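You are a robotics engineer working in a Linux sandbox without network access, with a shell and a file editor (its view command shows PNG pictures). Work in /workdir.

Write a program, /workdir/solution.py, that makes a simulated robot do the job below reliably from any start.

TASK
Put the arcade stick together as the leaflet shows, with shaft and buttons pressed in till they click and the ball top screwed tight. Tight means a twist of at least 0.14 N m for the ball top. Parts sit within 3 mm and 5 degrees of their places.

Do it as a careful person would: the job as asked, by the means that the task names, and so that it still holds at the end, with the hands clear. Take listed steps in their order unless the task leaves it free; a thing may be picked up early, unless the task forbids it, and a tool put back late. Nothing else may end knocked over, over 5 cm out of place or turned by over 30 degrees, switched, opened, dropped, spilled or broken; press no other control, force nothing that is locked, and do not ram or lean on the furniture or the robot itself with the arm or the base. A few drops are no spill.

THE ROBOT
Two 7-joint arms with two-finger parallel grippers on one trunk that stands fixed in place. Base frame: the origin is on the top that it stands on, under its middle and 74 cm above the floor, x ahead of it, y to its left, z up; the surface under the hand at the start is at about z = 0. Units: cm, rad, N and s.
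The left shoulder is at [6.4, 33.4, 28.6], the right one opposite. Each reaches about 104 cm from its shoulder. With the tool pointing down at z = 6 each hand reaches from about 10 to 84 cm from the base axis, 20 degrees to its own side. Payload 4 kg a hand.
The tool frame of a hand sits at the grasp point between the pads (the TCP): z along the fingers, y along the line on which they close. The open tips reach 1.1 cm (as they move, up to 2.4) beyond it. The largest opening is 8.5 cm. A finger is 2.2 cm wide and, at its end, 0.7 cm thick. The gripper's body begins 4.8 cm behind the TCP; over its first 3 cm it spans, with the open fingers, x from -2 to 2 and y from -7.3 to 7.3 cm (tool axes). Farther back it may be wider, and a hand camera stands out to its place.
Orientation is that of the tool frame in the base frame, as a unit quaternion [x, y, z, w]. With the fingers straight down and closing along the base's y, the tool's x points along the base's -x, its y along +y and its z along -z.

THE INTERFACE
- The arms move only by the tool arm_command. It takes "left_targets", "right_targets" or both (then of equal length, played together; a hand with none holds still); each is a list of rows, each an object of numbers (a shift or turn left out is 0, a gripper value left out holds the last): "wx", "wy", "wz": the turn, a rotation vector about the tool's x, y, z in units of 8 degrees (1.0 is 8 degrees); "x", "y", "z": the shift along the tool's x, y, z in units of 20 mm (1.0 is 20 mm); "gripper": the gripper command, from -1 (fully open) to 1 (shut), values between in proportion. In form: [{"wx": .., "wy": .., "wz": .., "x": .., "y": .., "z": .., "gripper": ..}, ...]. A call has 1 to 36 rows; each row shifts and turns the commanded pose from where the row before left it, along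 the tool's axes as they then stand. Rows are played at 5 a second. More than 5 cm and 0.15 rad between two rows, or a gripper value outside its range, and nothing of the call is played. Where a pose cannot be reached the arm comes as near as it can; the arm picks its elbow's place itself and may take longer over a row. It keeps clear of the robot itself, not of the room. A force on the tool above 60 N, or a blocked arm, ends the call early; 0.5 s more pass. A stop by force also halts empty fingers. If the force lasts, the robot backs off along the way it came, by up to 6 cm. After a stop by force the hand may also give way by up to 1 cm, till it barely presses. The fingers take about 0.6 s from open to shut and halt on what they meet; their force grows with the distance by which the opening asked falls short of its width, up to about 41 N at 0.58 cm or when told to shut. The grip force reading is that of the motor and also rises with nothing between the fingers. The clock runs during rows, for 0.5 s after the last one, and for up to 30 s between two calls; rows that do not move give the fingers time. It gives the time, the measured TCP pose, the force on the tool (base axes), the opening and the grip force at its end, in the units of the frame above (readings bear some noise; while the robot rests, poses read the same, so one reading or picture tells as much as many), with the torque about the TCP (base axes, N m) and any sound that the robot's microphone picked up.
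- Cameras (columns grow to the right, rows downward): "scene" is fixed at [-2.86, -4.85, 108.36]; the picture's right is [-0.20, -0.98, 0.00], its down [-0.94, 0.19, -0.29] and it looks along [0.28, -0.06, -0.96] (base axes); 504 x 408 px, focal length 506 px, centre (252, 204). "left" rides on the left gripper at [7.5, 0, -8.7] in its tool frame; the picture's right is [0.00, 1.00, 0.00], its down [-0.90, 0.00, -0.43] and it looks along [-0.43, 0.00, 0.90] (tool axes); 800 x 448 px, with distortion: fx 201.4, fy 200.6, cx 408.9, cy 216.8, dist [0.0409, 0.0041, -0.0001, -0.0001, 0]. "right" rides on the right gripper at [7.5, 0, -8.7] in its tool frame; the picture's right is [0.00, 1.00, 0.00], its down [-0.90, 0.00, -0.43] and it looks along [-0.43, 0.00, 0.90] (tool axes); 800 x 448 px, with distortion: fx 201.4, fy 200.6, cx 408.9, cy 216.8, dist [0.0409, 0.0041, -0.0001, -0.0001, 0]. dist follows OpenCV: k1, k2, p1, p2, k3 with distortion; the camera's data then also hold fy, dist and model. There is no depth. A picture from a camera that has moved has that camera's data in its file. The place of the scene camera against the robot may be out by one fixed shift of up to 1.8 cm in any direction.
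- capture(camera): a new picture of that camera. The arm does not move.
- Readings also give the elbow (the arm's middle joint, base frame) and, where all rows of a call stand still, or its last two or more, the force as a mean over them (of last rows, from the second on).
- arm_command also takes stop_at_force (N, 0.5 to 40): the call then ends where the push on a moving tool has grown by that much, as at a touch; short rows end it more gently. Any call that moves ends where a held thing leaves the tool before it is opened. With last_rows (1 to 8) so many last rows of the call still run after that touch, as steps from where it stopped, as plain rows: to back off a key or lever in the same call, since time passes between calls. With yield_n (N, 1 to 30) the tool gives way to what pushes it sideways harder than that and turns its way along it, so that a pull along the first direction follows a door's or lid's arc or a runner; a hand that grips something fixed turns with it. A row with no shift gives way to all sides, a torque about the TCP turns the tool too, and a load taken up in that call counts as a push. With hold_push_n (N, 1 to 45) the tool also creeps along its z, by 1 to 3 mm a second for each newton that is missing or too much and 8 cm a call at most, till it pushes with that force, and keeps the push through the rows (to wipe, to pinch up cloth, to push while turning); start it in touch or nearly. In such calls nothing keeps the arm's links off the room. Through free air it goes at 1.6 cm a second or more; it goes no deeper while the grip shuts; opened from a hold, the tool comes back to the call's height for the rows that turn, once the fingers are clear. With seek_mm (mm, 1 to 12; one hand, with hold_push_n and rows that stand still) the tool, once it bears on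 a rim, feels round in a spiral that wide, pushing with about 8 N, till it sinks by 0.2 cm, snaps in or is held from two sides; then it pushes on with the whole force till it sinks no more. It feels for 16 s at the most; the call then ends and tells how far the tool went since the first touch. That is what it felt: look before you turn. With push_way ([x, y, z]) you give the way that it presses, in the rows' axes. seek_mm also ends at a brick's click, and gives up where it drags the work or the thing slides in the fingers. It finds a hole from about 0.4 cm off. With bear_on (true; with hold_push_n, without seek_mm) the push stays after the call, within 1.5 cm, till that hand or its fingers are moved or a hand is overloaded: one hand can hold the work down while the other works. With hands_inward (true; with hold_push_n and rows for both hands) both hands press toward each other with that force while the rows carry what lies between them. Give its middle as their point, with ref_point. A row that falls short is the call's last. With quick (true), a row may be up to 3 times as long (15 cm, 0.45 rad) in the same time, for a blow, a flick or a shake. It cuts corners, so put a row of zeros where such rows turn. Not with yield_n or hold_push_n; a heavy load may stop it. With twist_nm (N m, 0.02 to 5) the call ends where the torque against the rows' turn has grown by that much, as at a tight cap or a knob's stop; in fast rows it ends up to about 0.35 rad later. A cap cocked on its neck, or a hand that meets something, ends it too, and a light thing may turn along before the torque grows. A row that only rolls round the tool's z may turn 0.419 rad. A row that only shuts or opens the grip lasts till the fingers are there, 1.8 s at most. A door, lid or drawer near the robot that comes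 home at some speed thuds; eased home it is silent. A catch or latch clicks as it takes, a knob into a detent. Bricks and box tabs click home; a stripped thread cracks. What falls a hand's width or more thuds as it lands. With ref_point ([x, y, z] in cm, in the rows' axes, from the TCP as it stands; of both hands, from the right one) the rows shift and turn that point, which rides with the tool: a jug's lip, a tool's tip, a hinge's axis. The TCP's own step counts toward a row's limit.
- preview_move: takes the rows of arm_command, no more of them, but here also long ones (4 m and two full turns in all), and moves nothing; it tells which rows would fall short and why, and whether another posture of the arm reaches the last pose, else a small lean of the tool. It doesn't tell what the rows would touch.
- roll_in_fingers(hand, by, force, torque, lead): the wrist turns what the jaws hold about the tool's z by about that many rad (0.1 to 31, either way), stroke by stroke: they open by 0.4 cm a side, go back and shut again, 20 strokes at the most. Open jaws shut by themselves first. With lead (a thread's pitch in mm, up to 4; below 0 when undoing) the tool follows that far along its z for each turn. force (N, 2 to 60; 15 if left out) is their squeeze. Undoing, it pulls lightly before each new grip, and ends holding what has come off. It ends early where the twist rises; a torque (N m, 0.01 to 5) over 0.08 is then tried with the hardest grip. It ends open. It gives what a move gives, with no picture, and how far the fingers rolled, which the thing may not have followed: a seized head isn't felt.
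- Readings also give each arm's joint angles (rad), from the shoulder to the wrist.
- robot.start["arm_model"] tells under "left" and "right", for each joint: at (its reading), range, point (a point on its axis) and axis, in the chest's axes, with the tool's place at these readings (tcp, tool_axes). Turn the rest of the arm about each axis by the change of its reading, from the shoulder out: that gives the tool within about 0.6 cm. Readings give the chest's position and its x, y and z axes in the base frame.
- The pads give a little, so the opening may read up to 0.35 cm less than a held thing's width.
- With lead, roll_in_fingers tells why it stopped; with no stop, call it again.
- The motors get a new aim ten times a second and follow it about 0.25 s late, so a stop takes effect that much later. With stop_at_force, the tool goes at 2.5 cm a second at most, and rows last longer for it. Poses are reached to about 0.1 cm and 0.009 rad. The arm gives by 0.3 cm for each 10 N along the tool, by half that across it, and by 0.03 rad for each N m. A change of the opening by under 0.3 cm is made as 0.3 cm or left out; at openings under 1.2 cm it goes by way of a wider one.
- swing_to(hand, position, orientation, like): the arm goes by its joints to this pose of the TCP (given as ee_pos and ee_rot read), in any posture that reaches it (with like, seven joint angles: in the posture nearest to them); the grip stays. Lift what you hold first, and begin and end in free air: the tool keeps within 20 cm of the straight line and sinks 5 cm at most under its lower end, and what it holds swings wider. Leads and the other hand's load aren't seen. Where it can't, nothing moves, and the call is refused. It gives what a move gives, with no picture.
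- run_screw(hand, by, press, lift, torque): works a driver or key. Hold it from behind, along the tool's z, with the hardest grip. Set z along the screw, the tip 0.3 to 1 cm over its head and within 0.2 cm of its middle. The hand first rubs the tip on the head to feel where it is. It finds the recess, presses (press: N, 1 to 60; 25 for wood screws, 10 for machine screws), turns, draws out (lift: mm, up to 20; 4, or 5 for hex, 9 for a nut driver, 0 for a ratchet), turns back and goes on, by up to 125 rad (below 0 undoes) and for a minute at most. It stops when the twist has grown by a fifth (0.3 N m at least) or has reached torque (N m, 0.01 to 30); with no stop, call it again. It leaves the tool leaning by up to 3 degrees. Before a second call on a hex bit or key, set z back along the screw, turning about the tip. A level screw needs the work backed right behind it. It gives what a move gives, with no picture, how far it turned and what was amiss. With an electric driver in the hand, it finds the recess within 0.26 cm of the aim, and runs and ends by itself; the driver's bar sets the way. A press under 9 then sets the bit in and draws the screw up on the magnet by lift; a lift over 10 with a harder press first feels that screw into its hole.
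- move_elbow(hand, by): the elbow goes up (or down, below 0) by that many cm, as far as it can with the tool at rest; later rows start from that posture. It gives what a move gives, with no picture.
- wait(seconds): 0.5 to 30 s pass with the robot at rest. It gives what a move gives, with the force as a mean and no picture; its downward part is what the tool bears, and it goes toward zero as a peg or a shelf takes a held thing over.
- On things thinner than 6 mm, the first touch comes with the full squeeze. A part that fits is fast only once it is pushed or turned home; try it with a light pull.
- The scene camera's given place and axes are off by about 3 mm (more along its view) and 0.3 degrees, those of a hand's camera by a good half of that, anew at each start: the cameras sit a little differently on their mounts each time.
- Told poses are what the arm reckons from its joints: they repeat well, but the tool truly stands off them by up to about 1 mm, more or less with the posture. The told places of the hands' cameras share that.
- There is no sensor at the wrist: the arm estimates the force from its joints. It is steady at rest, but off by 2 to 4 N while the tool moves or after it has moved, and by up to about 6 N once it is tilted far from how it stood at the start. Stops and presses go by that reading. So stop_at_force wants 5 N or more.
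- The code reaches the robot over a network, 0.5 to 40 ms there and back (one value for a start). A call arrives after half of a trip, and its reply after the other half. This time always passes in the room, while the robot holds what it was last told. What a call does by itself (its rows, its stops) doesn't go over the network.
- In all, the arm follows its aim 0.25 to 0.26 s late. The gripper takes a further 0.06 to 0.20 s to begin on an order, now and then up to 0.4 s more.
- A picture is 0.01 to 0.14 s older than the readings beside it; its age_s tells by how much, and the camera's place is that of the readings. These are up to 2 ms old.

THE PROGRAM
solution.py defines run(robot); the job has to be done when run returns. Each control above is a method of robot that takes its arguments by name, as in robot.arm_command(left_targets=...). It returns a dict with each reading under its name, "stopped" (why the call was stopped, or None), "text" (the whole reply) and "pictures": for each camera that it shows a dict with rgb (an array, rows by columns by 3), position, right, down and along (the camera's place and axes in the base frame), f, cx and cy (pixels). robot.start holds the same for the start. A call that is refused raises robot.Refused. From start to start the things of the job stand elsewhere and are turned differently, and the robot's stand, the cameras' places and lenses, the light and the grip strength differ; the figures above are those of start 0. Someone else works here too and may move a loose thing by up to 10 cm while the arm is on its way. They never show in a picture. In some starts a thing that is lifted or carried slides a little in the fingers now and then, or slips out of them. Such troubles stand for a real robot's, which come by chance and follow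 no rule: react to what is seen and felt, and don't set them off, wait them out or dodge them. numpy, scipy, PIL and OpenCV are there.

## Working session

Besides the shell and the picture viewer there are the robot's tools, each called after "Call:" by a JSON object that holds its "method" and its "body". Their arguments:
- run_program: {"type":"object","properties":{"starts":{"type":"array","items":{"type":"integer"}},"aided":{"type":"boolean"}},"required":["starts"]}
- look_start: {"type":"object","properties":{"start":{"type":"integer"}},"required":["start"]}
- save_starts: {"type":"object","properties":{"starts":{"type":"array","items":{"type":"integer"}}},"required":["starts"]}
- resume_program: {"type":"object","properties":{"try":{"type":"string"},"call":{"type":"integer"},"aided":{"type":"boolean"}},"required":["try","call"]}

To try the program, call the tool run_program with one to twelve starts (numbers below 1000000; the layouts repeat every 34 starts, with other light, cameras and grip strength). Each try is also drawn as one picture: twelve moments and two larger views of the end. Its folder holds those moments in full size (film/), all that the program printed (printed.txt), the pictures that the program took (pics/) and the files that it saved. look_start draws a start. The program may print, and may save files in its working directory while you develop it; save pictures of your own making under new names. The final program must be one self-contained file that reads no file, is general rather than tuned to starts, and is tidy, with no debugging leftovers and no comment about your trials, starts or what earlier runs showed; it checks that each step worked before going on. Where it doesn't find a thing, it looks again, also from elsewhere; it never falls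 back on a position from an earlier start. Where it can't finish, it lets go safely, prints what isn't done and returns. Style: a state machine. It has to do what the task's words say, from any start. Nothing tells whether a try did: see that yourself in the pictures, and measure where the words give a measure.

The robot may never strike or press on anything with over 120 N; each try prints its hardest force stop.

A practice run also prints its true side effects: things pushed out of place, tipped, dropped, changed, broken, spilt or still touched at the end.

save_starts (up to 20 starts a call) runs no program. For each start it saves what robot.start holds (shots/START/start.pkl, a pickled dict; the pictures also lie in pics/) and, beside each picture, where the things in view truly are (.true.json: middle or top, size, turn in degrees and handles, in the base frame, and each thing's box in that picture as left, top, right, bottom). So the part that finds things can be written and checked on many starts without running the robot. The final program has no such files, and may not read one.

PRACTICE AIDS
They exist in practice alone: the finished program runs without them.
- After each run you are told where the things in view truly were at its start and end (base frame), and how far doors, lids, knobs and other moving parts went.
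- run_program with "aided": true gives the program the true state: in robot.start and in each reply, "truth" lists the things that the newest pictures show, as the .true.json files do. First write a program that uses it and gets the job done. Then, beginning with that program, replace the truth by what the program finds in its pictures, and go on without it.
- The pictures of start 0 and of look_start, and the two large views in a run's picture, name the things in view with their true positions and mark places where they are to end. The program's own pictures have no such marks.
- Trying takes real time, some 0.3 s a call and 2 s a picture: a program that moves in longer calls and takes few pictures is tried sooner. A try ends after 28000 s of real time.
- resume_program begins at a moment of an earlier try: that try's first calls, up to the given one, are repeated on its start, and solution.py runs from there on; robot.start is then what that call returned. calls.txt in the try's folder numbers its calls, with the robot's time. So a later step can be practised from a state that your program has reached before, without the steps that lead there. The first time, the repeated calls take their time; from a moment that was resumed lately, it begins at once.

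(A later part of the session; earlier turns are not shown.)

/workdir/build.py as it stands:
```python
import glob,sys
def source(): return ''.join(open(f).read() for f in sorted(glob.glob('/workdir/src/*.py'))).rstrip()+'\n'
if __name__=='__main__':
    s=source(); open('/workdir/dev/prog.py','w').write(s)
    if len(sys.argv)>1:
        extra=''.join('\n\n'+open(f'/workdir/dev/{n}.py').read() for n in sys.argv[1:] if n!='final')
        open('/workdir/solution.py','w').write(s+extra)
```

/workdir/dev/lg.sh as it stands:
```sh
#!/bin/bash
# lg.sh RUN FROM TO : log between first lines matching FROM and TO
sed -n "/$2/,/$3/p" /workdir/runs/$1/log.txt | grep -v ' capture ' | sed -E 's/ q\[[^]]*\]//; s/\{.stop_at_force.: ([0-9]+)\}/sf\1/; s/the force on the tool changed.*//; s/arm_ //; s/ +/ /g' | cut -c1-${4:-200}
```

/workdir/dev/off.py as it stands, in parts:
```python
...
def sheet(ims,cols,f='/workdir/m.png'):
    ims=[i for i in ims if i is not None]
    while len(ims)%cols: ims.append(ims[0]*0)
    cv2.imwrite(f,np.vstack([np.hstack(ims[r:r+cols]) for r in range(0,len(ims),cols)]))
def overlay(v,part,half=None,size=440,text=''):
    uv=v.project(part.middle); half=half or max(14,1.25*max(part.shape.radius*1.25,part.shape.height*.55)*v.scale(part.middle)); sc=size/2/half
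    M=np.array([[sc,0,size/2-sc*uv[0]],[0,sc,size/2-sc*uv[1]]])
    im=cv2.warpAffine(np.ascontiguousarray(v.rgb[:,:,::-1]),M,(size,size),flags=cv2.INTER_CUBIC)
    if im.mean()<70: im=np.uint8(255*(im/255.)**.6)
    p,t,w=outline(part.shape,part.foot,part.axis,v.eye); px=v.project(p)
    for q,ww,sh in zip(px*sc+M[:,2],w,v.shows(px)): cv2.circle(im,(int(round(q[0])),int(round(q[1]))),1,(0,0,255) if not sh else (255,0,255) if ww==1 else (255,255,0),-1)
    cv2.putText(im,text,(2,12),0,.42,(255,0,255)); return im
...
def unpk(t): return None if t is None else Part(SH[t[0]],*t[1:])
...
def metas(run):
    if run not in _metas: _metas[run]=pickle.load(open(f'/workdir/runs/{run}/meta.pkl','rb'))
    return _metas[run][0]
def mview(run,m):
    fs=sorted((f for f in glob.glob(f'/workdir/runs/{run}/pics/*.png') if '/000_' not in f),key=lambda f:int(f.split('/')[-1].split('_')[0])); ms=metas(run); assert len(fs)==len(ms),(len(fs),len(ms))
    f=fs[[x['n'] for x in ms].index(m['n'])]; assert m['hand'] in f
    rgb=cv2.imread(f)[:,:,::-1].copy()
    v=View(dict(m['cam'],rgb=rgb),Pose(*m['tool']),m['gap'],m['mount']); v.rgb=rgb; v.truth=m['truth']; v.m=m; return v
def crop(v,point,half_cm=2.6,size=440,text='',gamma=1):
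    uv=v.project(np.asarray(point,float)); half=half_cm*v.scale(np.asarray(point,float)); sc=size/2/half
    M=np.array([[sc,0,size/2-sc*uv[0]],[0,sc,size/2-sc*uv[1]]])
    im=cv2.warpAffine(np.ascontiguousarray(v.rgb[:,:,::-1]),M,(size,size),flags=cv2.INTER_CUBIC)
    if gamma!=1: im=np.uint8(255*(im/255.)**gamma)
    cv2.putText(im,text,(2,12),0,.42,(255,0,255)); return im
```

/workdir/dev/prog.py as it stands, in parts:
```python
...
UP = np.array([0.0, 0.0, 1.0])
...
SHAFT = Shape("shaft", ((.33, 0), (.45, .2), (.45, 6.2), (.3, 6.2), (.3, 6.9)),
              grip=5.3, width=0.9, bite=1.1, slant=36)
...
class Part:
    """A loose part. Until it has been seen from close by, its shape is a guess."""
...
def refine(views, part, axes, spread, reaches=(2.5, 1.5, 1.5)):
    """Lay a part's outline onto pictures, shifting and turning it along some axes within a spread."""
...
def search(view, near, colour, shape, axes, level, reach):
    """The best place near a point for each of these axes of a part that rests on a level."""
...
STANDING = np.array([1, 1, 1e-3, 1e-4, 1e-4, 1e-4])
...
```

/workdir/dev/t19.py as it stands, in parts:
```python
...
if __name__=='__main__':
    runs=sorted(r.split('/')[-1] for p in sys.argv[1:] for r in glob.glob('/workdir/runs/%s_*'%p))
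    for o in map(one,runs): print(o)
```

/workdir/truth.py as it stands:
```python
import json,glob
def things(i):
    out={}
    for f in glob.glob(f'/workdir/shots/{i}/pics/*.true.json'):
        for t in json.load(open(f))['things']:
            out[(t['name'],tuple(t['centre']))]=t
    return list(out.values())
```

Call:
{"method": "run_program", "body": {"starts": [2,3,10,13,17,23], "aided": true}}

```text
start 2: the program ran to its end; ended at 396 s after 283 calls; force stops 0; side effects: none; picture: runs/021_start2/film.png
truly, at the start (base frame, cm): shaft sleeve middle [44.5, 40.3, 1.9], turned 87.0 degrees; dust collar middle [35.6, 26.6, 1.6], turned 96.0 degrees; large arcade button middle [31.7, -21.9, 1.4], turned 174.0 degrees; large arcade button middle [12.3, 6.9, 1.4], turned -109.0 degrees; large arcade button middle [42.3, -19.0, 1.4], turned -51.0 degrees; large arcade button middle [13.8, -37.0, 1.4], turned -99.0 degrees; large arcade button middle [27.5, -42.2, 1.4], turned 57.0 degrees; large arcade button middle [42.0, -3.8, 1.4], turned 3.0 degrees; large arcade button middle [34.3, -42.4, 1.4], turned 159.0 degrees; large arcade button middle [25.2, -26.8, 1.4], turned -114.0 degrees; small arcade button middle [58.9, 29.5, 1.4], turned -42.0 degrees; small arcade button middle [4.4, 13.6, 1.4], turned -131.0 degrees; lever shaft middle [36.6, 34.8, 4.5], turned 99.0 degrees; ball top middle [10.7, 15.4, 1.7], turned -88.0 degrees; leaflet middle [56.9, 2.1, 13.3], turned -92.0 degrees; peg board middle [34.6, 28.9, 1.3], turned -81.0 degrees
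truly, at the end (base frame, cm): shaft sleeve middle [27.3, 10.6, 7.7], turned 30.0 degrees; dust collar middle [27.3, 10.5, 6.4], turned 66.0 degrees; large arcade button middle [31.7, -21.9, 1.4], turned 174.0 degrees; large arcade button middle [12.3, 6.9, 1.4], turned -109.0 degrees; large arcade button middle [42.3, -19.0, 1.4], turned -51.0 degrees; large arcade button middle [13.8, -37.0, 1.4], turned -99.0 degrees; large arcade button middle [27.5, -42.2, 1.4], turned 57.0 degrees; large arcade button middle [42.0, -3.8, 1.4], turned 3.0 degrees; large arcade button middle [34.3, -42.4, 1.4], turned 159.0 degrees; large arcade button middle [25.2, -26.8, 1.4], turned -114.0 degrees; small arcade button middle [58.9, 29.5, 1.4], turned -42.0 degrees; small arcade button middle [4.4, 13.6, 1.4], turned -131.0 degrees; lever shaft middle [27.3, 10.6, 7.1], turned 54.0 degrees; ball top middle [13.9, 12.2, 1.7], turned 171.0 degrees; peg board middle [34.6, 28.9, 1.3], turned -81.0 degrees
Stopping: too many tries to choose
Not done: red ball top
fitted 13 sim 396 real 1317 0sur 13cho 13ins 13aim 13cho 13ins 13aim 13cho 13sur 13cho 13ins 13cho 13ins 13cho 13ins 13aim 13cho 13ins 13aim 13cho 13sur 13cho 13ins 13cho 13ins 13cho 13ins 13aim 13cho 13ins 13aim 13cho 13sur 13cho 13ins 13cho 13ins 13cho 13ins 13aim 13cho 13ins 13aim 13cho 13sur 13cho 13ins 13cho 13ins 13aim 1

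start 3: the program ran to its end; ended at 393 s after 131 calls; force stops 0; side effects: none; picture: runs/021_start3/film.png
truly, at the start (base frame, cm): shaft sleeve middle [46.9, 0.1, 1.9], turned 112.0 degrees; dust collar middle [55.3, 31.2, 0.6], turned -102.0 degrees; large arcade button middle [39.8, -20.2, 1.4], turned 125.0 degrees; large arcade button middle [36.5, -27.7, 1.4], turned -86.0 degrees; large arcade button middle [28.5, -25.5, 1.4], turned -85.0 degrees; large arcade button middle [15.4, -30.0, 1.4], turned 84.0 degrees; large arcade button middle [43.8, -39.1, 1.4], turned 138.0 degrees; large arcade button middle [26.6, -14.4, 1.4], turned 50.0 degrees; large arcade button middle [44.6, -26.4, 1.4], turned -175.0 degrees; large arcade button middle [45.5, -13.9, 1.4], turned 84.0 degrees; small arcade button middle [47.5, 39.0, 1.4], turned -21.0 degrees; small arcade button middle [11.2, 18.3, 1.4], turned 129.0 degrees; lever shaft middle [39.5, 42.7, 4.5], turned 70.0 degrees; ball top middle [38.4, 25.1, 1.7], turned 168.0 degrees; leaflet middle [60.8, 5.2, 13.3], turned -91.0 degrees; arcade stick case middle [33.5, 6.4, 2.9], turned -90.0 degrees
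truly, at the end (base frame, cm): shaft sleeve middle [32.3, 15.6, 7.7], turned 141.0 degrees; dust collar middle [32.3, 15.6, 6.4], turned -134.0 degrees; large arcade button middle [39.8, -20.2, 1.4], turned 125.0 degrees; large arcade button middle [36.5, -27.7, 1.4], turned -86.0 degrees; large arcade button middle [28.5, -25.5, 1.4], turned -85.0 degrees; large arcade button middle [15.4, -30.0, 1.4], turned 84.0 degrees; large arcade button middle [43.8, -39.1, 1.4], turned 138.0 degrees; large arcade button middle [26.6, -14.4, 1.4], turned 50.0 degrees; large arcade button middle [44.6, -26.4, 1.4], turned -175.0 degrees; large arcade button middle [45.5, -13.9, 1.4], turned 84.0 degrees; small arcade button middle [47.5, 39.0, 1.4], turned -21.0 degrees; small arcade button middle [11.2, 18.3, 1.4], turned 129.0 degrees; ball top middle [32.3, 15.6, 11.4], turned 96.0 degrees; peg board middle [34.8, 38.6, 1.3], turned -110.0 degrees
The arcade stick is put together.
fitted 14 sim 393 real 1351 0sur 10ali 10ins 10ali 10ins

start 10: the program ran to its end; ended at 375 s after 133 calls; force stops 0; side effects: none; picture: runs/021_start10/film.png
truly, at the start (base frame, cm): shaft sleeve middle [27.1, 18.0, 1.9], turned 112.0 degrees; dust collar middle [20.7, 17.7, 0.6], turned 94.0 degrees; large arcade button middle [47.4, -34.8, 1.4], turned 63.0 degrees; large arcade button middle [15.1, -20.2, 1.4], turned 122.0 degrees; large arcade button middle [17.4, -52.1, 1.4], turned 156.0 degrees; large arcade button middle [56.8, -40.9, 1.4], turned -106.0 degrees; large arcade button middle [34.9, -52.1, 1.4], turned -138.0 degrees; large arcade button middle [47.3, -45.9, 1.4], turned -105.0 degrees; large arcade button middle [12.7, -40.1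, 1.4], turned -7.0 degrees; large arcade button middle [23.6, -37.3, 1.4], turned 95.0 degrees; small arcade button middle [24.0, 8.1, 1.4], turned 143.0 degrees; small arcade button middle [51.5, 21.6, 1.4], turned 161.0 degrees; lever shaft middle [40.9, 23.5, 4.5], turned 83.0 degrees; ball top middle [35.7, 5.0, 1.7], turned -180.0 degrees; leaflet middle [62.7, -11.4, 13.3], turned -90.0 degrees; arcade stick case middle [33.5, -13.6, 2.9], turned -90.0 degrees
truly, at the end (base frame, cm): shaft sleeve middle [32.3, -4.4, 7.7], turned 101.0 degrees; dust collar middle [32.3, -4.5, 6.4], turned 65.0 degrees; large arcade button middle [47.4, -34.8, 1.4], turned 63.0 degrees; large arcade button middle [15.1, -20.2, 1.4], turned 122.0 degrees; large arcade button middle [17.4, -52.1, 1.4], turned 156.0 degrees; large arcade button middle [56.8, -40.9, 1.4], turned -106.0 degrees; large arcade button middle [34.9, -52.1, 1.4], turned -138.0 degrees; large arcade button middle [47.3, -45.9, 1.4], turned -105.0 degrees; large arcade button middle [12.7, -40.1, 1.4], turned -7.0 degrees; large arcade button middle [23.6, -37.3, 1.4], turned 95.0 degrees; small arcade button middle [24.0, 8.1, 1.4], turned 143.0 degrees; small arcade button middle [51.5, 21.6, 1.4], turned 161.0 degrees; lever shaft middle [32.3, -4.4, 7.1], turned -40.0 degrees; ball top middle [32.3, -4.4, 11.4], turned 103.0 degrees; peg board middle [37.3, 18.4, 1.3], turned -96.0 degrees; leaflet middle [62.7, -11.4, 13.3], turned -90.0 degrees
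The arcade stick is put together.
fitted 14 sim 375 real 1255 0sur 13cho 13ins 13aim

start 13: the program ran to its end; ended at 652 s after 318 calls; force stops 0; side effects: none; picture: runs/021_start13/film.png
truly, at the start (base frame, cm): shaft sleeve middle [46.2, 3.5, 1.9], turned 18.0 degrees; dust collar middle [15.2, 17.8, 0.6], turned -173.0 degrees; large arcade button middle [10.4, -19.4, 1.4], turned -129.0 degrees; large arcade button middle [48.1, -24.7, 1.4], turned 90.0 degrees; large arcade button middle [40.4, -26.0, 1.4], turned -38.0 degrees; large arcade button middle [29.9, -25.7, 1.4], turned 104.0 degrees; large arcade button middle [48.0, -2.2, 1.4], turned -162.0 degrees; large arcade button middle [54.2, -30.5, 1.4], turned -144.0 degrees; large arcade button middle [38.2, -40.5, 1.4], turned -73.0 degrees; large arcade button middle [30.1, -35.4, 1.4], turned -14.0 degrees; small arcade button middle [16.6, 0.2, 1.4], turned -61.0 degrees; small arcade button middle [49.5, 29.3, 1.4], turned 136.0 degrees; lever shaft middle [38.0, 30.9, 4.5], turned 78.0 degrees; ball top middle [27.9, 38.7, 1.6], turned -148.0 degrees; arcade stick case middle [33.5, -3.6, 2.9], turned -90.0 degrees; leaflet middle [62.4, -3.5, 13.3], turned -90.0 degrees
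truly, at the end (base frame, cm): shaft sleeve middle [32.3, 5.6, 7.7], turned 3.0 degrees; dust collar middle [32.3, 5.5, 6.4], turned 156.0 degrees; large arcade button middle [10.4, -19.4, 1.4], turned -129.0 degrees; large arcade button middle [48.1, -24.7, 1.4], turned 90.0 degrees; large arcade button middle [40.4, -26.0, 1.4], turned -38.0 degrees; large arcade button middle [29.9, -25.7, 1.4], turned 104.0 degrees; large arcade button middle [48.0, -2.2, 1.4], turned -162.0 degrees; large arcade button middle [54.2, -30.5, 1.4], turned -144.0 degrees; large arcade button middle [38.2, -40.5, 1.4], turned -73.0 degrees; large arcade button middle [30.1, -35.4, 1.4], turned -14.0 degrees; small arcade button middle [16.6, 0.2, 1.4], turned -61.0 degrees; small arcade button middle [49.5, 29.3, 1.4], turned 136.0 degrees; ball top middle [32.3, 5.6, 11.4], turned -38.0 degrees; peg board middle [33.9, 26.2, 1.3], turned -102.0 degrees
The arcade stick is put together.
fitted 14 sim 652 real 2023 0sur 13set 13set 13set 13car 13car 13car 13set 13car 13set 13car 13set 13car 13set 13car 13set 13car 13set 13car 13set 13cho 13ins 13car 13set 13cho 13ins 13car

start 17: the program ran to its end; ended at 440 s after 218 calls; force stops 0; side effects: none; picture: runs/021_start17/film.png
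truly, at the start (base frame, cm): shaft sleeve middle [38.9, -18.3, 1.9], turned 53.0 degrees; dust collar middle [15.4, 9.3, 1.4], turned -130.0 degrees; large arcade button middle [35.7, -34.6, 1.4], turned -110.0 degrees; large arcade button middle [30.7, -44.6, 1.4], turned -111.0 degrees; large arcade button middle [38.6, -58.6, 1.4], turned 177.0 degrees; large arcade button middle [-0.9, -42.5, 1.4], turned 71.0 degrees; large arcade button middle [23.7, -35.5, 1.4], turned 51.0 degrees; large arcade button middle [14.0, -37.7, 1.4], turned -179.0 degrees; large arcade button middle [6.7, -21.9, 1.4], turned -54.0 degrees; large arcade button middle [41.9, -51.3, 1.4], turned -30.0 degrees; small arcade button middle [32.2, 8.2, 1.4], turned 145.0 degrees; small arcade button middle [11.7, 23.5, 1.4], turned 54.0 degrees; lever shaft middle [23.7, 20.9, 4.5], turned 93.0 degrees; ball top middle [35.0, 14.9, 1.7], turned -171.0 degrees; leaflet middle [51.9, -19.8, 13.3], turned -91.0 degrees; arcade stick case middle [23.5, -13.6, 2.9], turned -90.0 degrees
truly, at the end (base frame, cm): shaft sleeve middle [38.9, -18.3, 1.9], turned 53.0 degrees; dust collar middle [15.4, 9.2, 1.4], turned -131.0 degrees; large arcade button middle [35.7, -34.6, 1.4], turned -110.0 degrees; large arcade button middle [30.7, -44.6, 1.4], turned -111.0 degrees; large arcade button middle [38.6, -58.6, 1.4], turned 177.0 degrees; large arcade button middle [-0.9, -42.5, 1.4], turned 71.0 degrees; large arcade button middle [23.7, -35.5, 1.4], turned 51.0 degrees; large arcade button middle [14.0, -37.7, 1.4], turned -179.0 degrees; large arcade button middle [6.7, -21.9, 1.4], turned -54.0 degrees; large arcade button middle [41.9, -51.3, 1.4], turned -30.0 degrees; small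 arcade button middle [32.2, 8.2, 1.4], turned 145.0 degrees; small arcade button middle [11.7, 23.5, 1.4], turned 54.0 degrees; lever shaft middle [29.4, -60.5, 0.5], turned -17.0 degrees; ball top middle [35.0, 14.9, 1.7], turned -171.0 degrees; leaflet middle [51.9, -19.8, 13.3], turned -91.0 degrees
Stopping: too many tries to survey
Not done: metal shaft, black sleeve, black dust collar, red ball top
fitted 10 sim 440 real 1461 0sur 10ali 10ins 10ali 10ins 10ali 10ins 10ali 10ins 10ali 10ins 10ali 10car 10ali 10ins 10ali 10ins 10set 10rec 10cho 10ins 10cho 10sur 10cho 10ins 10cho 10sur 10cho 10ins 10aim 10cho 10sur 10cho 10ins 10aim 10cho 10sur 10cho 10ins 10cho 10sur 10cho 10ins 10aim 10cho 10sur 10giv

start 23: the program ran to its end; ended at 401 s after 292 calls; force stops 0; side effects: none; picture: runs/021_start23/film.png
truly, at the start (base frame, cm): shaft sleeve middle [33.5, 36.0, 0.7], turned 3.0 degrees; dust collar middle [57.7, 28.3, 0.6], turned 32.0 degrees; large arcade button middle [7.8, -21.6, 1.4], turned 165.0 degrees; large arcade button middle [15.4, -15.9, 1.4], turned -123.0 degrees; large arcade button middle [39.5, -42.5, 1.4], turned -91.0 degrees; large arcade button middle [32.2, -23.5, 1.4], turned -56.0 degrees; large arcade button middle [39.0, -26.4, 1.4], turned -107.0 degrees; large arcade button middle [55.9, -31.1, 1.4], turned -131.0 degrees; large arcade button middle [19.0, -44.0, 1.4], turned -82.0 degrees; large arcade button middle [25.0, -22.7, 1.4], turned 32.0 degrees; small arcade button middle [29.1, 20.7, 1.4], turned -19.0 degrees; small arcade button middle [11.3, 5.2, 1.4], turned 102.0 degrees; lever shaft middle [41.5, 30.9, 4.5], turned 90.0 degrees; ball top middle [23.5, 20.5, 1.7], turned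 -63.0 degrees; leaflet middle [59.9, -4.1, 13.3], turned -93.0 degrees; peg board middle [38.5, 25.4, 1.3], turned -90.0 degrees
truly, at the end (base frame, cm): shaft sleeve middle [41.7, 43.9, 0.7], turned 30.0 degrees; dust collar middle [57.7, 28.3, 0.6], turned 32.0 degrees; large arcade button middle [7.8, -21.6, 1.4], turned 165.0 degrees; large arcade button middle [15.4, -15.9, 1.4], turned -123.0 degrees; large arcade button middle [39.5, -42.5, 1.4], turned -91.0 degrees; large arcade button middle [32.2, -23.5, 1.4], turned -56.0 degrees; large arcade button middle [39.0, -26.4, 1.4], turned -107.0 degrees; large arcade button middle [55.9, -31.1, 1.4], turned -131.0 degrees; large arcade button middle [19.0, -44.0, 1.4], turned -82.0 degrees; large arcade button middle [25.0, -22.7, 1.4], turned 32.0 degrees; small arcade button middle [29.1, 20.7, 1.4], turned -19.0 degrees; small arcade button middle [11.3, 5.2, 1.4], turned 102.0 degrees; lever shaft middle [32.3, 5.6, 7.1], turned 43.0 degrees; ball top middle [23.5, 20.5, 1.7], turned -63.0 degrees; peg board middle [38.5, 25.4, 1.3], turned -90.0 degrees
Stopping: too many tries to aim
Not done: black sleeve, black dust collar, red ball top
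fitted 11 sim 401 real 1129 0sur 11set 11aim 11set 11aim 11aim 11cho 11ins 11cho 11ins 11cho 11sur 11cho 11ins 11aim 11set 11cho 11ins 11aim 11set 11cho 11ins 11aim 11set 11cho 11ins 11aim 11aim 11set 11cho 11ins 11aim 11aim 11set 11cho 11ins 11aim 11aim 11set 11cho 11ins 11aim 11set 11cho 11ins 11aim 11aim 11set 11cho 11ins 1
```

```bash
cd /workdir; dev/lg.sh 021_start17 "GRASP step 10" "SET_DOWN" 135 | head -36; echo; dev/lg.sh 021_start3 "ALIGN step 10" "PRESS" 135 | grep -v "fit_case\|aim" | head -24
```

```text
GRASP step 10 call 34 t=53
 35 53.8 r n1 p[24.02 20.76 11.79] y0.2/0.0/-0.1 F[0 1 1] g3.07 
 36 56.3 r n10 p[24.02 20.83 7.69] y0.1/0.0/-0.1 F[0 2 1] g3.07 sf8 
 37 57.4 r n1 p[24.02 20.85 7.69] y0.1/0.0/-0.1 F[0 2 1] g0.90 
 38 59.1 r n6 p[24.02 20.83 9.88] y0.2/0.0/-0.1 F[1 1 0] g0.58 sf15 
CARRY step 10 call 38 t=59
 40 61.9 r n11 p[22.21 -4.53 14.93] y-15.2/-0.0/-0.2 F[1 2 0] g0.58 
ALIGN step 10 call 40 t=62
 find_load: foot [-0. -0. 6.69]->[-0.04 -0.13 6.69] slant 0.0->0.1 s0.72 ~ lever shaft err[ 0.21 -0.18 1.99] tilt 0 (0.01s)
 fit_case: [ 23.49 -13.75] 269.92 true [23.5, -13.6] -90.0 met 1.00 (0.01s)
 aim [22.3 -4.38 11.09]
INSERT step 10 call 41 t=62
 42 62.9 r n2 p[22.28 -4.46 14.92] y-15.1/-0.0/-0.2 F[0 1 0] g0.58 
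 43 64.3 r n6 p[22.35 -4.34 14.44] y-15.1/-0.0/-0.2 F[0 2 2] g0.58 sf7 stopped in row 4 (right hand): 
 44 81.4 r n4 p[22.51 -4.41 14.25] y-15.4/0.1/0.5 F[0 1 8] g0.58 {'hold_push_n': 10, 'seek_mm': 3} the right tool went since the first 
 45 82.8 r n12 p[22.55 -4.43 14.24] y-15.1/0.0/0.2 F[0 1 2] g0.58 sf14 stopped in row 5 (right hand): 
 46 83.6 r n1 p[22.47 -4.44 14.25] y-14.9/-0.1/0.4 F[2 2 4] g0.58 
ALIGN step 10 call 46 t=84
 find_load: foot [-0.04 -0.13 6.69]->[-0.02 -0.15 6.67] slant 0.1->-0.7 s0.60 ~ lever shaft err[ 0.4 -0.28 1.72] tilt 3 (0.01s)
 fit_case: [ 23.5 -13.74] 269.95 true [23.5, -13.6] -90.0 met 1.00 (0.01s)
 aim [22.3 -4.42 11.08]
INSERT step 10 call 47 t=84
 48 84.7 r n2 p[22.3 -4.44 14.27] y-14.9/-0.2/0.3 F[2 2 3] g0.58 
 49 85.8 r n4 p[22.28 -4.53 14.26] y-14.8/-0.1/0.4 F[-1 1 1] g0.58 sf7 stopped in row 3 (right hand): 
 50 102.9 r n4 p[22.25 -4.66 14.28] y-16.2/-0.3/0.2 F[1 2 7] g0.58 {'hold_push_n': 10, 'seek_mm': 3} the right tool went since the firs
 51 104.4 r n13 p[22.35 -4.55 14.26] y-14.9/-0.1/0.7 F[1 1 2] g0.58 sf14 stopped in row 5 (right hand): 
 52 105.1 r n1 p[22.36 -4.52 14.26] y-14.9/-0.1/0.7 F[1 1 6] g0.58 
ALIGN step 10 call 52 t=105
 find_load: foot [-0.02 -0.15 6.67]->[ 0.02 -0.17 6.68] slant -0.7->-0.8 s0.62 ~ lever shaft err[ 0.36 -0.24 1.73] tilt 2 (0.08s)
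 fit_case: [ 23.48 -13.74] 269.94 true [23.5, -13.6] -90.0 met 0.99 (0.01s)
 aim [22.43 -4.49 11.08]
INSERT step 10 call 53 t=105
 54 106.1 r n2 p[22.49 -4.51 14.25] y-14.9/-0.1/0.7 F[1 1 6] g0.58 
 55 107.2 r n4 p[22.54 -4.52 14.26] y-14.9/-0.1/0.7 F[0 1 2] g0.58 sf7 stopped in row 3 (right hand): 
 56 124.4 r n4 p[22.51 -4.65 14.25] y-16.1/-0.3/0.9 F[2 2 8] g0.58 {'hold_push_n': 10, 'seek_mm': 3} the right tool went since the firs
 57 125.8 r n12 p[22.64 -4.52 14.25] y-15.1/-0.5/1.3 F[0 0 1] g0.58 sf14 stopped in row 4 (right hand): 

ALIGN step 10 call 39 t=49
 find_load: foot [-0.03 -0. 6.64]->[0.05 0.05 6.63] slant -0.2->-0.4 s0.54 ~ lever shaft err[0.5 0.58 0.02] tilt 0 (0.01s)
INSERT step 10 call 40 t=49
 41 49.9 l n2 p[32.4 15.7 14.9] y45.2/-0.1/-0.0 F[-1 0 -1] g0.88 
 42 51.6 l n6 p[32.35 15.63 12.88] y45.2/-0.0/0.0 F[-1 1 1] g0.88 sf7 
 43 53.2 l n9 p[32.4 15.63 12.42] y45.2/-0.0/0.0 F[-2 0 1] g0.88 sf7 stopped in row 6 (left hand): 
 44 70.2 l n4 p[32.72 15.72 12.25] y45.6/-0.1/0.3 F[-3 2 5] g0.88 {'hold_push_n': 10, 'seek_mm': 3} the left tool went since the first 
 45 71.8 l n5 p[32.7 15.65 12.02] y45.0/-0.1/0.1 F[-1 0 0] g0.88 sf14 stopped in row 5 (left hand): 
 46 72.7 l n2 p[32.69 15.65 14.12] y45.1/-0.1/0.1 F[ 0 1 -1] g0.88 
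ALIGN step 10 call 46 t=73
 find_load: foot [0.05 0.05 6.63]->[0.08 0.09 6.63] slant -0.4->-0.1 s0.61 ~ lever shaft err[ 0.48 0.57 -0.66] tilt 3 (0.01s)
INSERT step 10 call 47 t=73
 48 73.7 l n2 p[32.42 15.67 14.06] y45.0/-0.0/0.1 F[0 0 0] g0.88 
 49 75.1 l n4 p[32.45 15.63 12.84] y45.0/-0.0/0.1 F[ 0 0 -1] g0.88 sf7 
 50 77.2 l n9 p[32.38 15.62 11.81] y45.0/-0.0/0.1 F[-1 0 0] g0.88 sf7 stopped in row 8 (left hand): 
 51 94.3 l n4 p[32.76 15.71 11.75] y44.1/-0.3/0.2 F[-1 5 9] g0.88 {'hold_push_n': 10, 'seek_mm': 3} the left tool went since the first 
 52 95.5 l n3 p[32.77 15.68 11.75] y44.9/-0.1/0.2 F[-2 6 14] g0.88 sf14 
 53 96.6 l n3 p[32.74 15.58 13.54] y44.9/-0.0/-0.3 F[ 0 1 -3] g0.88 
ALIGN step 10 call 53 t=97
 find_load: foot [0.08 0.09 6.63]->[0.29 0.05 6.61] slant -0.1->-0.8 s0.69 ~ lever shaft err[ 0.35 0.43 -0.72] tilt 1 (0.08s)
INSERT step 10 call 54 t=97
 55 97.7 l n2 p[32.58 15.83 13.46] y44.9/0.0/-0.1 F[-1 0 0] g0.88 
 56 98.8 l n3 p[32.59 15.84 12.8 ] y44.9/0.0/-0.1 F[-1 1 0] g0.88 sf7 
 57 99.8 l n2 p[32.67 15.92 12.8 ] y44.9/-0.0/-0.3 F[0 0 0] g0.88 
```

```bash
cd /workdir; grep -h "identify: None shaft" runs/0{17,19,21}_*/log.txt | sed -E 's/.*\] s/s/; s/ +/ /g; s/~ lever shaft//; s/ tilt.*//' | paste - - | column -c 200 | head -20; cd dev; cat > t20.py <<'E'
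from off import *
ims=[]
for run in ('021_start3','021_start17','019_start5'):
    ms=[m for m in metas(run) if m['fitted']==10 and m['state'] in ('INSPECT','AIM','ALIGN')][:3]
    for m in ms:
        v=mview(run,m); t=[t for t in m['truth'] if 'lever' in t['name']][0]
        p=Part(SHAFT,None,np.array(t['centre'])-3.45*UP,UP); ims.append(overlay(v,p,size=330,text=run+m['state']))
    ims.append(crop(v,p.middle,4.7,330))
sheet(ims,4)
E
python t20.py
```

```text
bash: column: command not found
```

View /workdir/m.png

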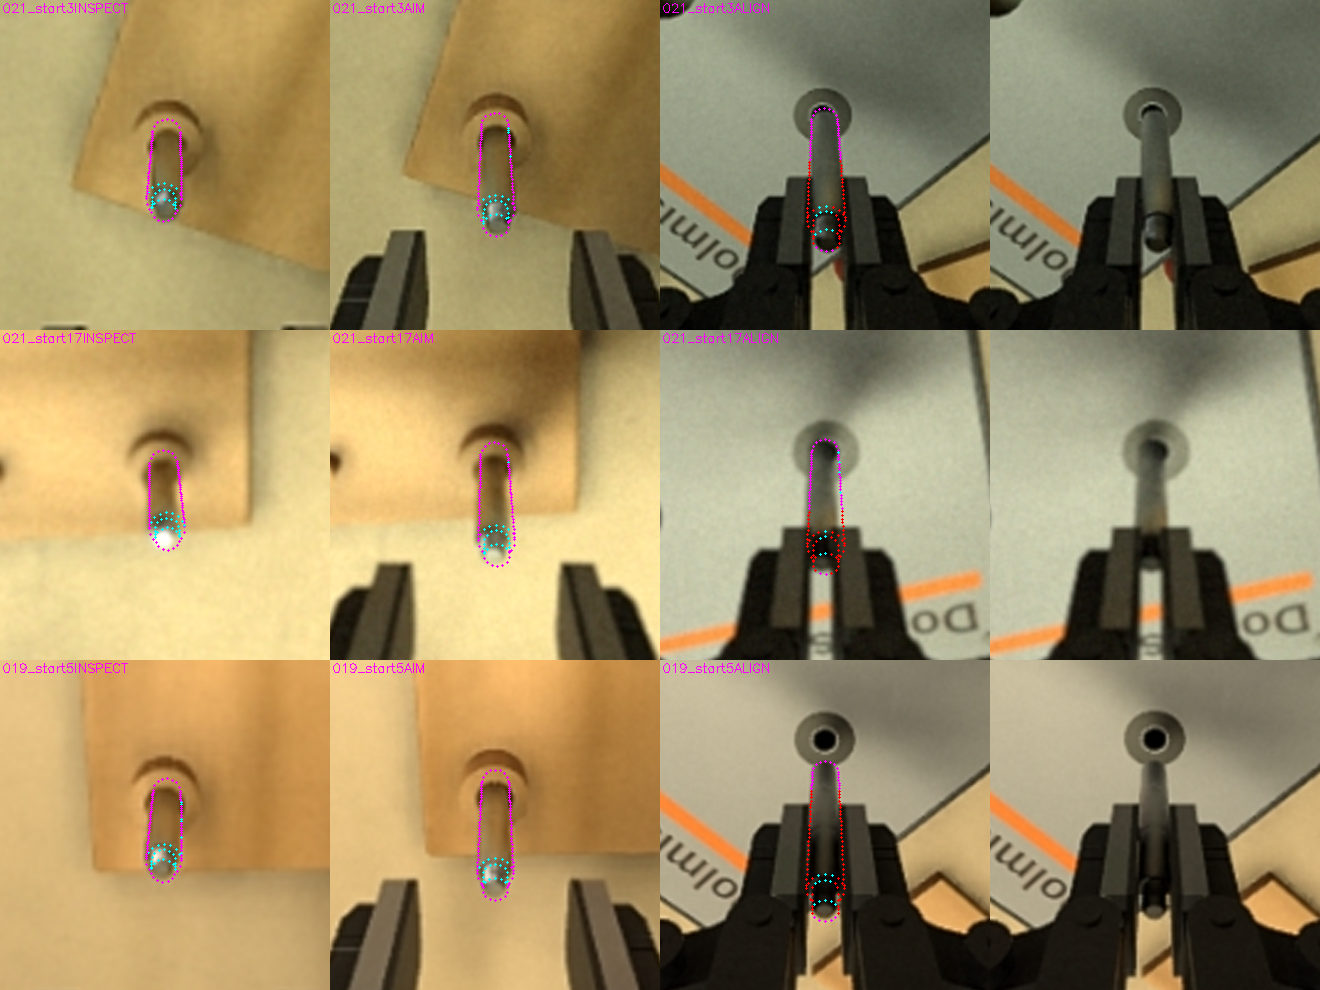

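```bash
cd /workdir/dev; cat > t21.py <<'E'
from off import *
HS=replace(SHAFT,profile=((.95,0),(.95,1.6),(.47,1.6),(.45,6.2),(.3,6.2),(.3,6.9)))
ims=[]
for run in sorted(r.split('/')[-1] for p in ('017','019','021') for r in glob.glob('/workdir/runs/%s_*'%p)):
    ms=[m for m in metas(run) if m['fitted']==10 and m['state'] in ('INSPECT','AIM')][:2]
    if len(ms)<2 or ms[1]['state']!='AIM': continue
    vs=[mview(run,m) for m in ms]; t=[t for t in ms[0]['truth'] if 'lever' in t['name']][0]; out=[]
    for S in (SHAFT,HS):
        near=unpk(ms[0]['part']).middle
        for k,reach in ((1,1.5),(2,.6)):
            p=refine(vs[:k],search(vs[k-1],near,None,S,[UP],1.0,reach)[0],np.eye(3),STANDING); near=p.middle
            out.append('%5.2f %5.2f s%.2f'%(*((p.middle-t['centre'])@vs[1].tool.R)[:2],p.score))
    print(run.ljust(12),' | '.join(out)); ims.append(overlay(vs[1],p,size=240))
sheet(ims[:12],6)
E
python t21.py
```

```text
017_start0   -0.04 -0.06 s0.70 |  0.03 -0.10 s0.67 |  0.06 -0.05 s0.74 |  0.05 -0.10 s0.67
017_start1    0.00 -0.00 s0.71 |  0.11  0.02 s0.67 |  0.06 -0.01 s0.63 |  0.08  0.01 s0.66
019_start11   0.09 -0.06 s0.70 |  0.18 -0.07 s0.69 |  0.19 -0.06 s0.75 |  0.18 -0.06 s0.70
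019_start13  -0.08  0.03 s0.63 | -0.41  0.03 s0.52 |  0.05  0.06 s0.71 |  0.06  0.08 s0.67
019_start2    0.04 -0.01 s0.68 |  0.13 -0.01 s0.65 |  0.11 -0.01 s0.61 |  0.15 -0.01 s0.64
019_start3   -0.32 -0.02 s0.66 | -0.89 -0.02 s0.53 |  0.05  0.04 s0.70 |  0.07  0.03 s0.69
019_start5    0.09 -0.05 s0.67 |  0.10 -0.04 s0.68 |  0.13 -0.05 s0.76 |  0.14 -0.04 s0.70
019_start6    0.17 -0.03 s0.72 |  0.17 -0.01 s0.69 |  0.20 -0.03 s0.75 |  0.21 -0.02 s0.72
019_start8    0.01 -0.06 s0.67 | -0.29 -0.06 s0.59 |  0.06 -0.06 s0.72 |  0.07 -0.04 s0.69
019_start9   -0.00  0.09 s0.62 |  0.11  0.10 s0.61 |  0.13  0.11 s0.72 |  0.14  0.11 s0.67
021_start10  -0.14  0.09 s0.71 |  0.11  0.11 s0.68 | -0.00  0.09 s0.63 |  0.05  0.12 s0.64
021_start13  -0.01  0.06 s0.64 |  0.09  0.07 s0.62 |  0.07  0.06 s0.67 |  0.09  0.08 s0.63
021_start17  -0.26 -0.10 s0.66 | -0.32 -0.11 s0.60 |  0.16 -0.07 s0.52 |  0.11 -0.08 s0.51
021_start2    0.08 -0.02 s0.68 |  0.15 -0.03 s0.67 |  0.17 -0.02 s0.73 |  0.17 -0.03 s0.69
021_start23  -0.00 -0.00 s0.70 |  0.09 -0.01 s0.68 |  0.02 -0.01 s0.66 |  0.05 -0.01 s0.63
021_start3   -0.30  0.01 s0.66 | -0.83  0.00 s0.47 |  0.05  0.07 s0.69 |  0.06  0.05 s0.66
```

```bash
cd /workdir; dev/lg.sh 021_start23 "CHOOSE step 11" "SURVEY" 140 | grep -v "^ [0-9]* [0-9.]* [lr] n[0-9]* .*g[0-9.]* $\|^CHOOSE\|^CARRY" | head -32; echo;  dev/lg.sh 021_start2 "CHOOSE step 13" "SURVEY" 140 | grep "identify\|^SURV" | head -12
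```

```text
 grip left cost 1.5 p[33.75 34.78 4.53] yp[75. 0.] open 3.6
INSPECT step 11 call 46 t=57
 identify: black sleeve mid[33.54 36.07 0.67] ax[-0.05 1. -0. ] s0.80~ shaft sleeve err[ 0.04 0.07 -0.03] tilt 90 (0.42s)
 grip left cost 23.8 p[33.47 37.35 2.75] yp[93. 5.] open 3.6
AIM step 11 call 49 t=60
 identify: black sleeve mid[33.55 35.99 0.67] ax[-0.06 1. -0. ] s0.79~ shaft sleeve err[ 0.05 -0.01 -0.03] tilt 90 (0.39s)
 grip left cost 23.4 p[33.48 37.27 2.74] yp[93. 5.] open 3.6
GRASP step 11 call 52 t=62
 54 66.2 l n10 p[33.5 37.21 2.79] y93.0/5.0/-0.0 F[0 0 0] g3.60 sf8 
SET_DOWN step 11 call 55 t=67
 58 73.8 l n7 p[42.52 42.5 4.22] y120.0/-50.0/0.0 F[ 1 -2 0] g1.36 sf6 
 grip left cost 4.1 p[41.42 44.4 4.33] yp[120. 20.] open 3.6
INSPECT step 11 call 60 t=76
 identify: black sleeve mid[42.31 43.01 1.9 ] ax[-0. 0. 1.] s0.68~ shaft sleeve err[ 0.61 -0.89 1.2 ] tilt 90 (0.04s)
 grip left cost 0.9 p[42.31 43.01 4.53] yp[105. 0.] open 3.6
AIM step 11 call 63 t=80
 identify: black sleeve mid[41.79 43.99 0.67] ax[-0.48 0.88 0. ] s0.78~ shaft sleeve err[ 0.09 0.09 -0.03] tilt 90 (0.41s)
 grip left cost 22.0 p[41.26 44.96 2.75] yp[118. 0.] open 3.6
AIM step 11 call 66 t=83
 identify: black sleeve mid[41.82 43.99 0.66] ax[-0.48 0.88 -0. ] s0.73~ shaft sleeve err[ 0.12 0.09 -0.04] tilt 90 (0.40s)
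 grip left cost 21.6 p[41.29 44.96 2.74] yp[119. 0.] open 3.6
GRASP step 11 call 69 t=86
 71 89.3 l n10 p[41.31 44.94 2.77] y118.2/0.1/-0.1 F[0 0 0] g3.56 sf8 
SET_DOWN step 11 call 72 t=90
 75 96.5 l n7 p[42.32 42.74 4.11] y120.0/-50.1/0.1 F[ 1 -1 0] g1.36 sf6 
 grip left cost 5.6 p[41.18 44.71 4.17] yp[120. 25.] open 3.6
INSPECT step 11 call 77 t=98
 identify: black sleeve mid[42.55 42.37 1.9 ] ax[-0. 0. 1.] s0.51~ shaft sleeve err[ 0.65 -1.03 1.2 ] tilt 90 (0.04s)
 grip left cost 1.0 p[42.55 42.37 4.53] yp[90. 0.] open 3.6
AIM step 11 call 80 t=103
 identify: black sleeve mid[41.9 43.42 1.16] ax[-0.53 0.85 -0.06] s0.87~ shaft sleeve err[ 0.5 -1.98 0.46] tilt 90 (0.40s)
 grip left cost 21.2 p[41.32 44.36 2.63] yp[122. 0.] open 3.6

 identify: red large button mid[10.85 15.28 1.4 ] ax[-0. 0. 1.] s0.77~ ball top err[ 0.15 -0.12 -0.3 ] tilt 0 (0.03s)
 identify: red large button mid[10.4 14.79 1.4 ] ax[-0. -0. 1.] s0.17~ small arcade button err[ 6. 1.19 -0. ] tilt 0 (0.27s)
 identify: red ball top mid[ 34.34 -42.56 1.7 ] ax[ 0. -0. 1.] s0.73~ large arcade button err[ 0.04 -0.16 0.3 ] tilt 0 (0.03s)
 identify: red large button mid[ 34.36 -42.51 1.4 ] ax[-0. 0. 1.] s0.74~ large arcade button err[ 0.06 -0.11 0. ] tilt 0 (0.05s)
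 identify: red ball top mid[ 31.84 -21.95 1.7 ] ax[0. 0. 1.] s0.76~ large arcade button err[ 0.14 -0.05 0.3 ] tilt 0 (0.03s)
 identify: red large button mid[ 31.84 -21.94 1.4 ] ax[-0. -0. 1.] s0.72~ large arcade button err[ 0.14 -0.04 0. ] tilt 0 (0.04s)
SURVEY step 13 call 116 t=144
 identify: red large button mid[14.11 12.06 1.4 ] ax[-0. -0. 1.] s0.78~ ball top err[ 0.21 -0.14 -0.3 ] tilt 163 (0.03s)
 identify: red ball top mid[14.09 12.02 1.7 ] ax[ 0. -0. 1.] s0.78~ ball top err[ 0.19 -0.18 -0. ] tilt 163 (0.02s)
 identify: red ball top mid[ 31.88 -21.97 1.7 ] ax[0. 0. 1.] s0.78~ large arcade button err[ 0.18 -0.07 0.3 ] tilt 0 (0.03s)
 identify: red large button mid[ 31.72 -21.91 1.4 ] ax[-0. -0. 1.] s0.54~ large arcade button err[ 0.02 -0.01 0. ] tilt 0 (0.28s)
 identify: red large button mid[ 34.33 -42.53 1.4 ] ax[-0. 0. 1.] s0.73~ large arcade button err[ 0.03 -0.13 -0. ] tilt 0 (0.03s)
```

```bash
cd /workdir; dev/lg.sh 021_start13 "CHOOSE step 13" "SCREW" 130 | grep -A3 "^THREAD\|^GRASP\|^SET_DOWN" | grep -v "^--\|^CHOOSE\|^CARRY" | cut -c1-90 | head -34; dev/lg.sh 021_start13 "CHOOSE step 13" "SCREW" 130 | grep -o "tilt [0-9]*\|^SET\|^THREAD" | tr '\n' ' '; grep -h "seated" runs/021_*/log.txt | cut -c13-75
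```

```text
GRASP step 13 call 101 t=131
 102 132.1 l n1 p[27.76 39.26 7.08] y-93.1/-25.1/0.1 F[-1 0 0] g5.68 
 103 134.7 l n10 p[27.8 39.26 2.99] y-93.1/-25.1/0.1 F[0 0 1] g5.68 sf8 
 104 136.5 l n1 p[27.79 39.25 3. ] y-93.1/-25.1/0.1 F[0 1 1] g3.35 
SET_DOWN step 13 call 104 t=136
 106 143.7 l n32 p[ 18.11 -25.75 4.55] y135.2/25.3/-0.2 F[ 0 0 -1] g3.35 
 107 145.6 l n7 p[ 18.18 -25.81 3.06] y135.2/25.4/-0.2 F[ 1 -1 1] g3.35 sf6 
 108 146.8 l n1 p[ 18.21 -25.81 3.02] y135.2/24.9/0.1 F[ 0 0 -1] g4.39 
GRASP step 13 call 118 t=162
 119 163.0 r n1 p[ 18.99 -26.68 7.09] y135.4/-35.1/0.1 F[0 1 1] g5.68 
 120 165.6 r n10 p[ 19.03 -26.63 2.89] y135.4/-35.2/-0.0 F[-1 0 2] g5.68 sf8 
 121 166.7 r n1 p[ 19.05 -26.63 2.9 ] y135.3/-35.2/-0.2 F[-1 1 2] g3.35 
SET_DOWN step 13 call 121 t=167
 123 172.7 r n27 p[20.08 25.08 4.6 ] y-135.2/24.9/-0.0 F[0 0 2] g3.35 
 124 174.7 r n7 p[20.05 25.14 3.13] y-135.2/24.9/-0.1 F[0 0 4] g3.35 sf6 
 125 175.6 r n1 p[20.14 25.1 3.01] y-135.2/24.9/-0.1 F[1 1 2] g4.39 
GRASP step 13 call 132 t=182
 133 182.9 r n1 p[20.12 25.31 6.8 ] y-135.4/0.1/0.1 F[0 0 1] g5.72 
 134 185.2 r n9 p[20.12 25.31 3.12] y-135.4/-0.0/0.1 F[0 0 0] g5.72 sf8 
 135 186.3 r n1 p[20.14 25.31 3.12] y-135.4/0.1/0.1 F[0 0 0] g3.41 
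SET_DOWN step 13 call 135 t=186
 137 189.8 r n14 p[19.68 24.64 4.44] y-135.1/24.9/0.2 F[1 1 2] g3.41 
 138 191.7 r n7 p[19.76 24.75 3.18] y-135.1/24.9/0.2 F[1 0 6] g3.41 sf6 
 139 193.0 r n1 p[19.74 24.74 3.16] y-135.1/24.9/0.2 F[1 1 2] g4.39 
GRASP step 13 call 146 t=201
 147 201.8 r n1 p[19.49 25.15 6.81] y165.1/-0.1/0.0 F[-1 0 0] g5.72 
 148 204.1 r n9 p[19.45 25.14 3.1 ] y165.1/-0.1/0.0 F[0 1 2] g5.72 sf8 
 149 205.2 r n1 p[19.45 25.15 3.12] y165.1/-0.1/0.0 F[0 1 2] g3.35 
THREAD step 13 call 157 t=214
 158 217.1 r n14 p[32.23 5.75 13.63] y126.4/-0.4/-0.0 F[-2 1 6] g3.35 {'hold_push_n': 6} 
 159 218.2 r n3 p[32.12 5.72 13.73] y126.5/-0.3/0.0 F[0 0 1] g3.35 
 160 220.4 r n8 p[32.16 5.72 14.63] y126.4/-0.5/0.1 F[0 0 0] g3.35 sf6 
THREAD step 13 call 168 t=230
 169 233.0 r n14 p[32.38 5.68 13.65] y126.3/-0.3/0.2 F[-1 0 7] g3.35 {'hold_push_n': 6} 
tilt 138 tilt 138 SET tilt 78 tilt 78 SET tilt 0 tilt 0 SET tilt 46 tilt 46 tilt 46 THREAD tilt 47 THREAD tilt 46 THREAD SET tilt 46 tilt 46 SET tilt 0 tilt 0 SET tilt 46 tilt 46 SET tilt 78 tilt 78 SET tilt 46 tilt 46 SET tilt 43 tilt 43 SET tilt 0 tilt 106 tilt 106 SET tilt 0 tilt 0 tilt 2 THREAD seated s0.84 dz -0.02 ~ shaft sleeve err[-0.07 -0.03 -0.02] til
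seated s0.79 dz 0.11 ~ dust collar err[-0.15  0.03  0.06] tilt 
seated s0.75 dz -0.06 ~ ball top err[-0.09 -0.05 -0.01] tilt 0 
seated s0.58 dz -0.17 ~ shaft sleeve err[-0.05  0.06 -0.17] til
seated s0.84 dz 0.10 ~ dust collar err[0.03 0.07 0.05] tilt 0 (
seated s0.73 dz -0.08 ~ ball top err[ 0.08 -0.06 -0.03] tilt 0 
seated s0.86 dz -0.07 ~ shaft sleeve err[-0.01 -0.04 -0.07] til
seated s0.76 dz -0.07 ~ dust collar err[-0.02  0.01 -0.12] tilt
seated s0.87 dz 0.06 ~ shaft sleeve err[ 0.01 -0.05  0.06] tilt
seated s0.83 dz 0.02 ~ dust collar err[-0.03  0.07 -0.03] tilt 
seated s0.71 dz -0.04 ~ ball top err[0.   0.02 0.01] tilt 0 (0.
```

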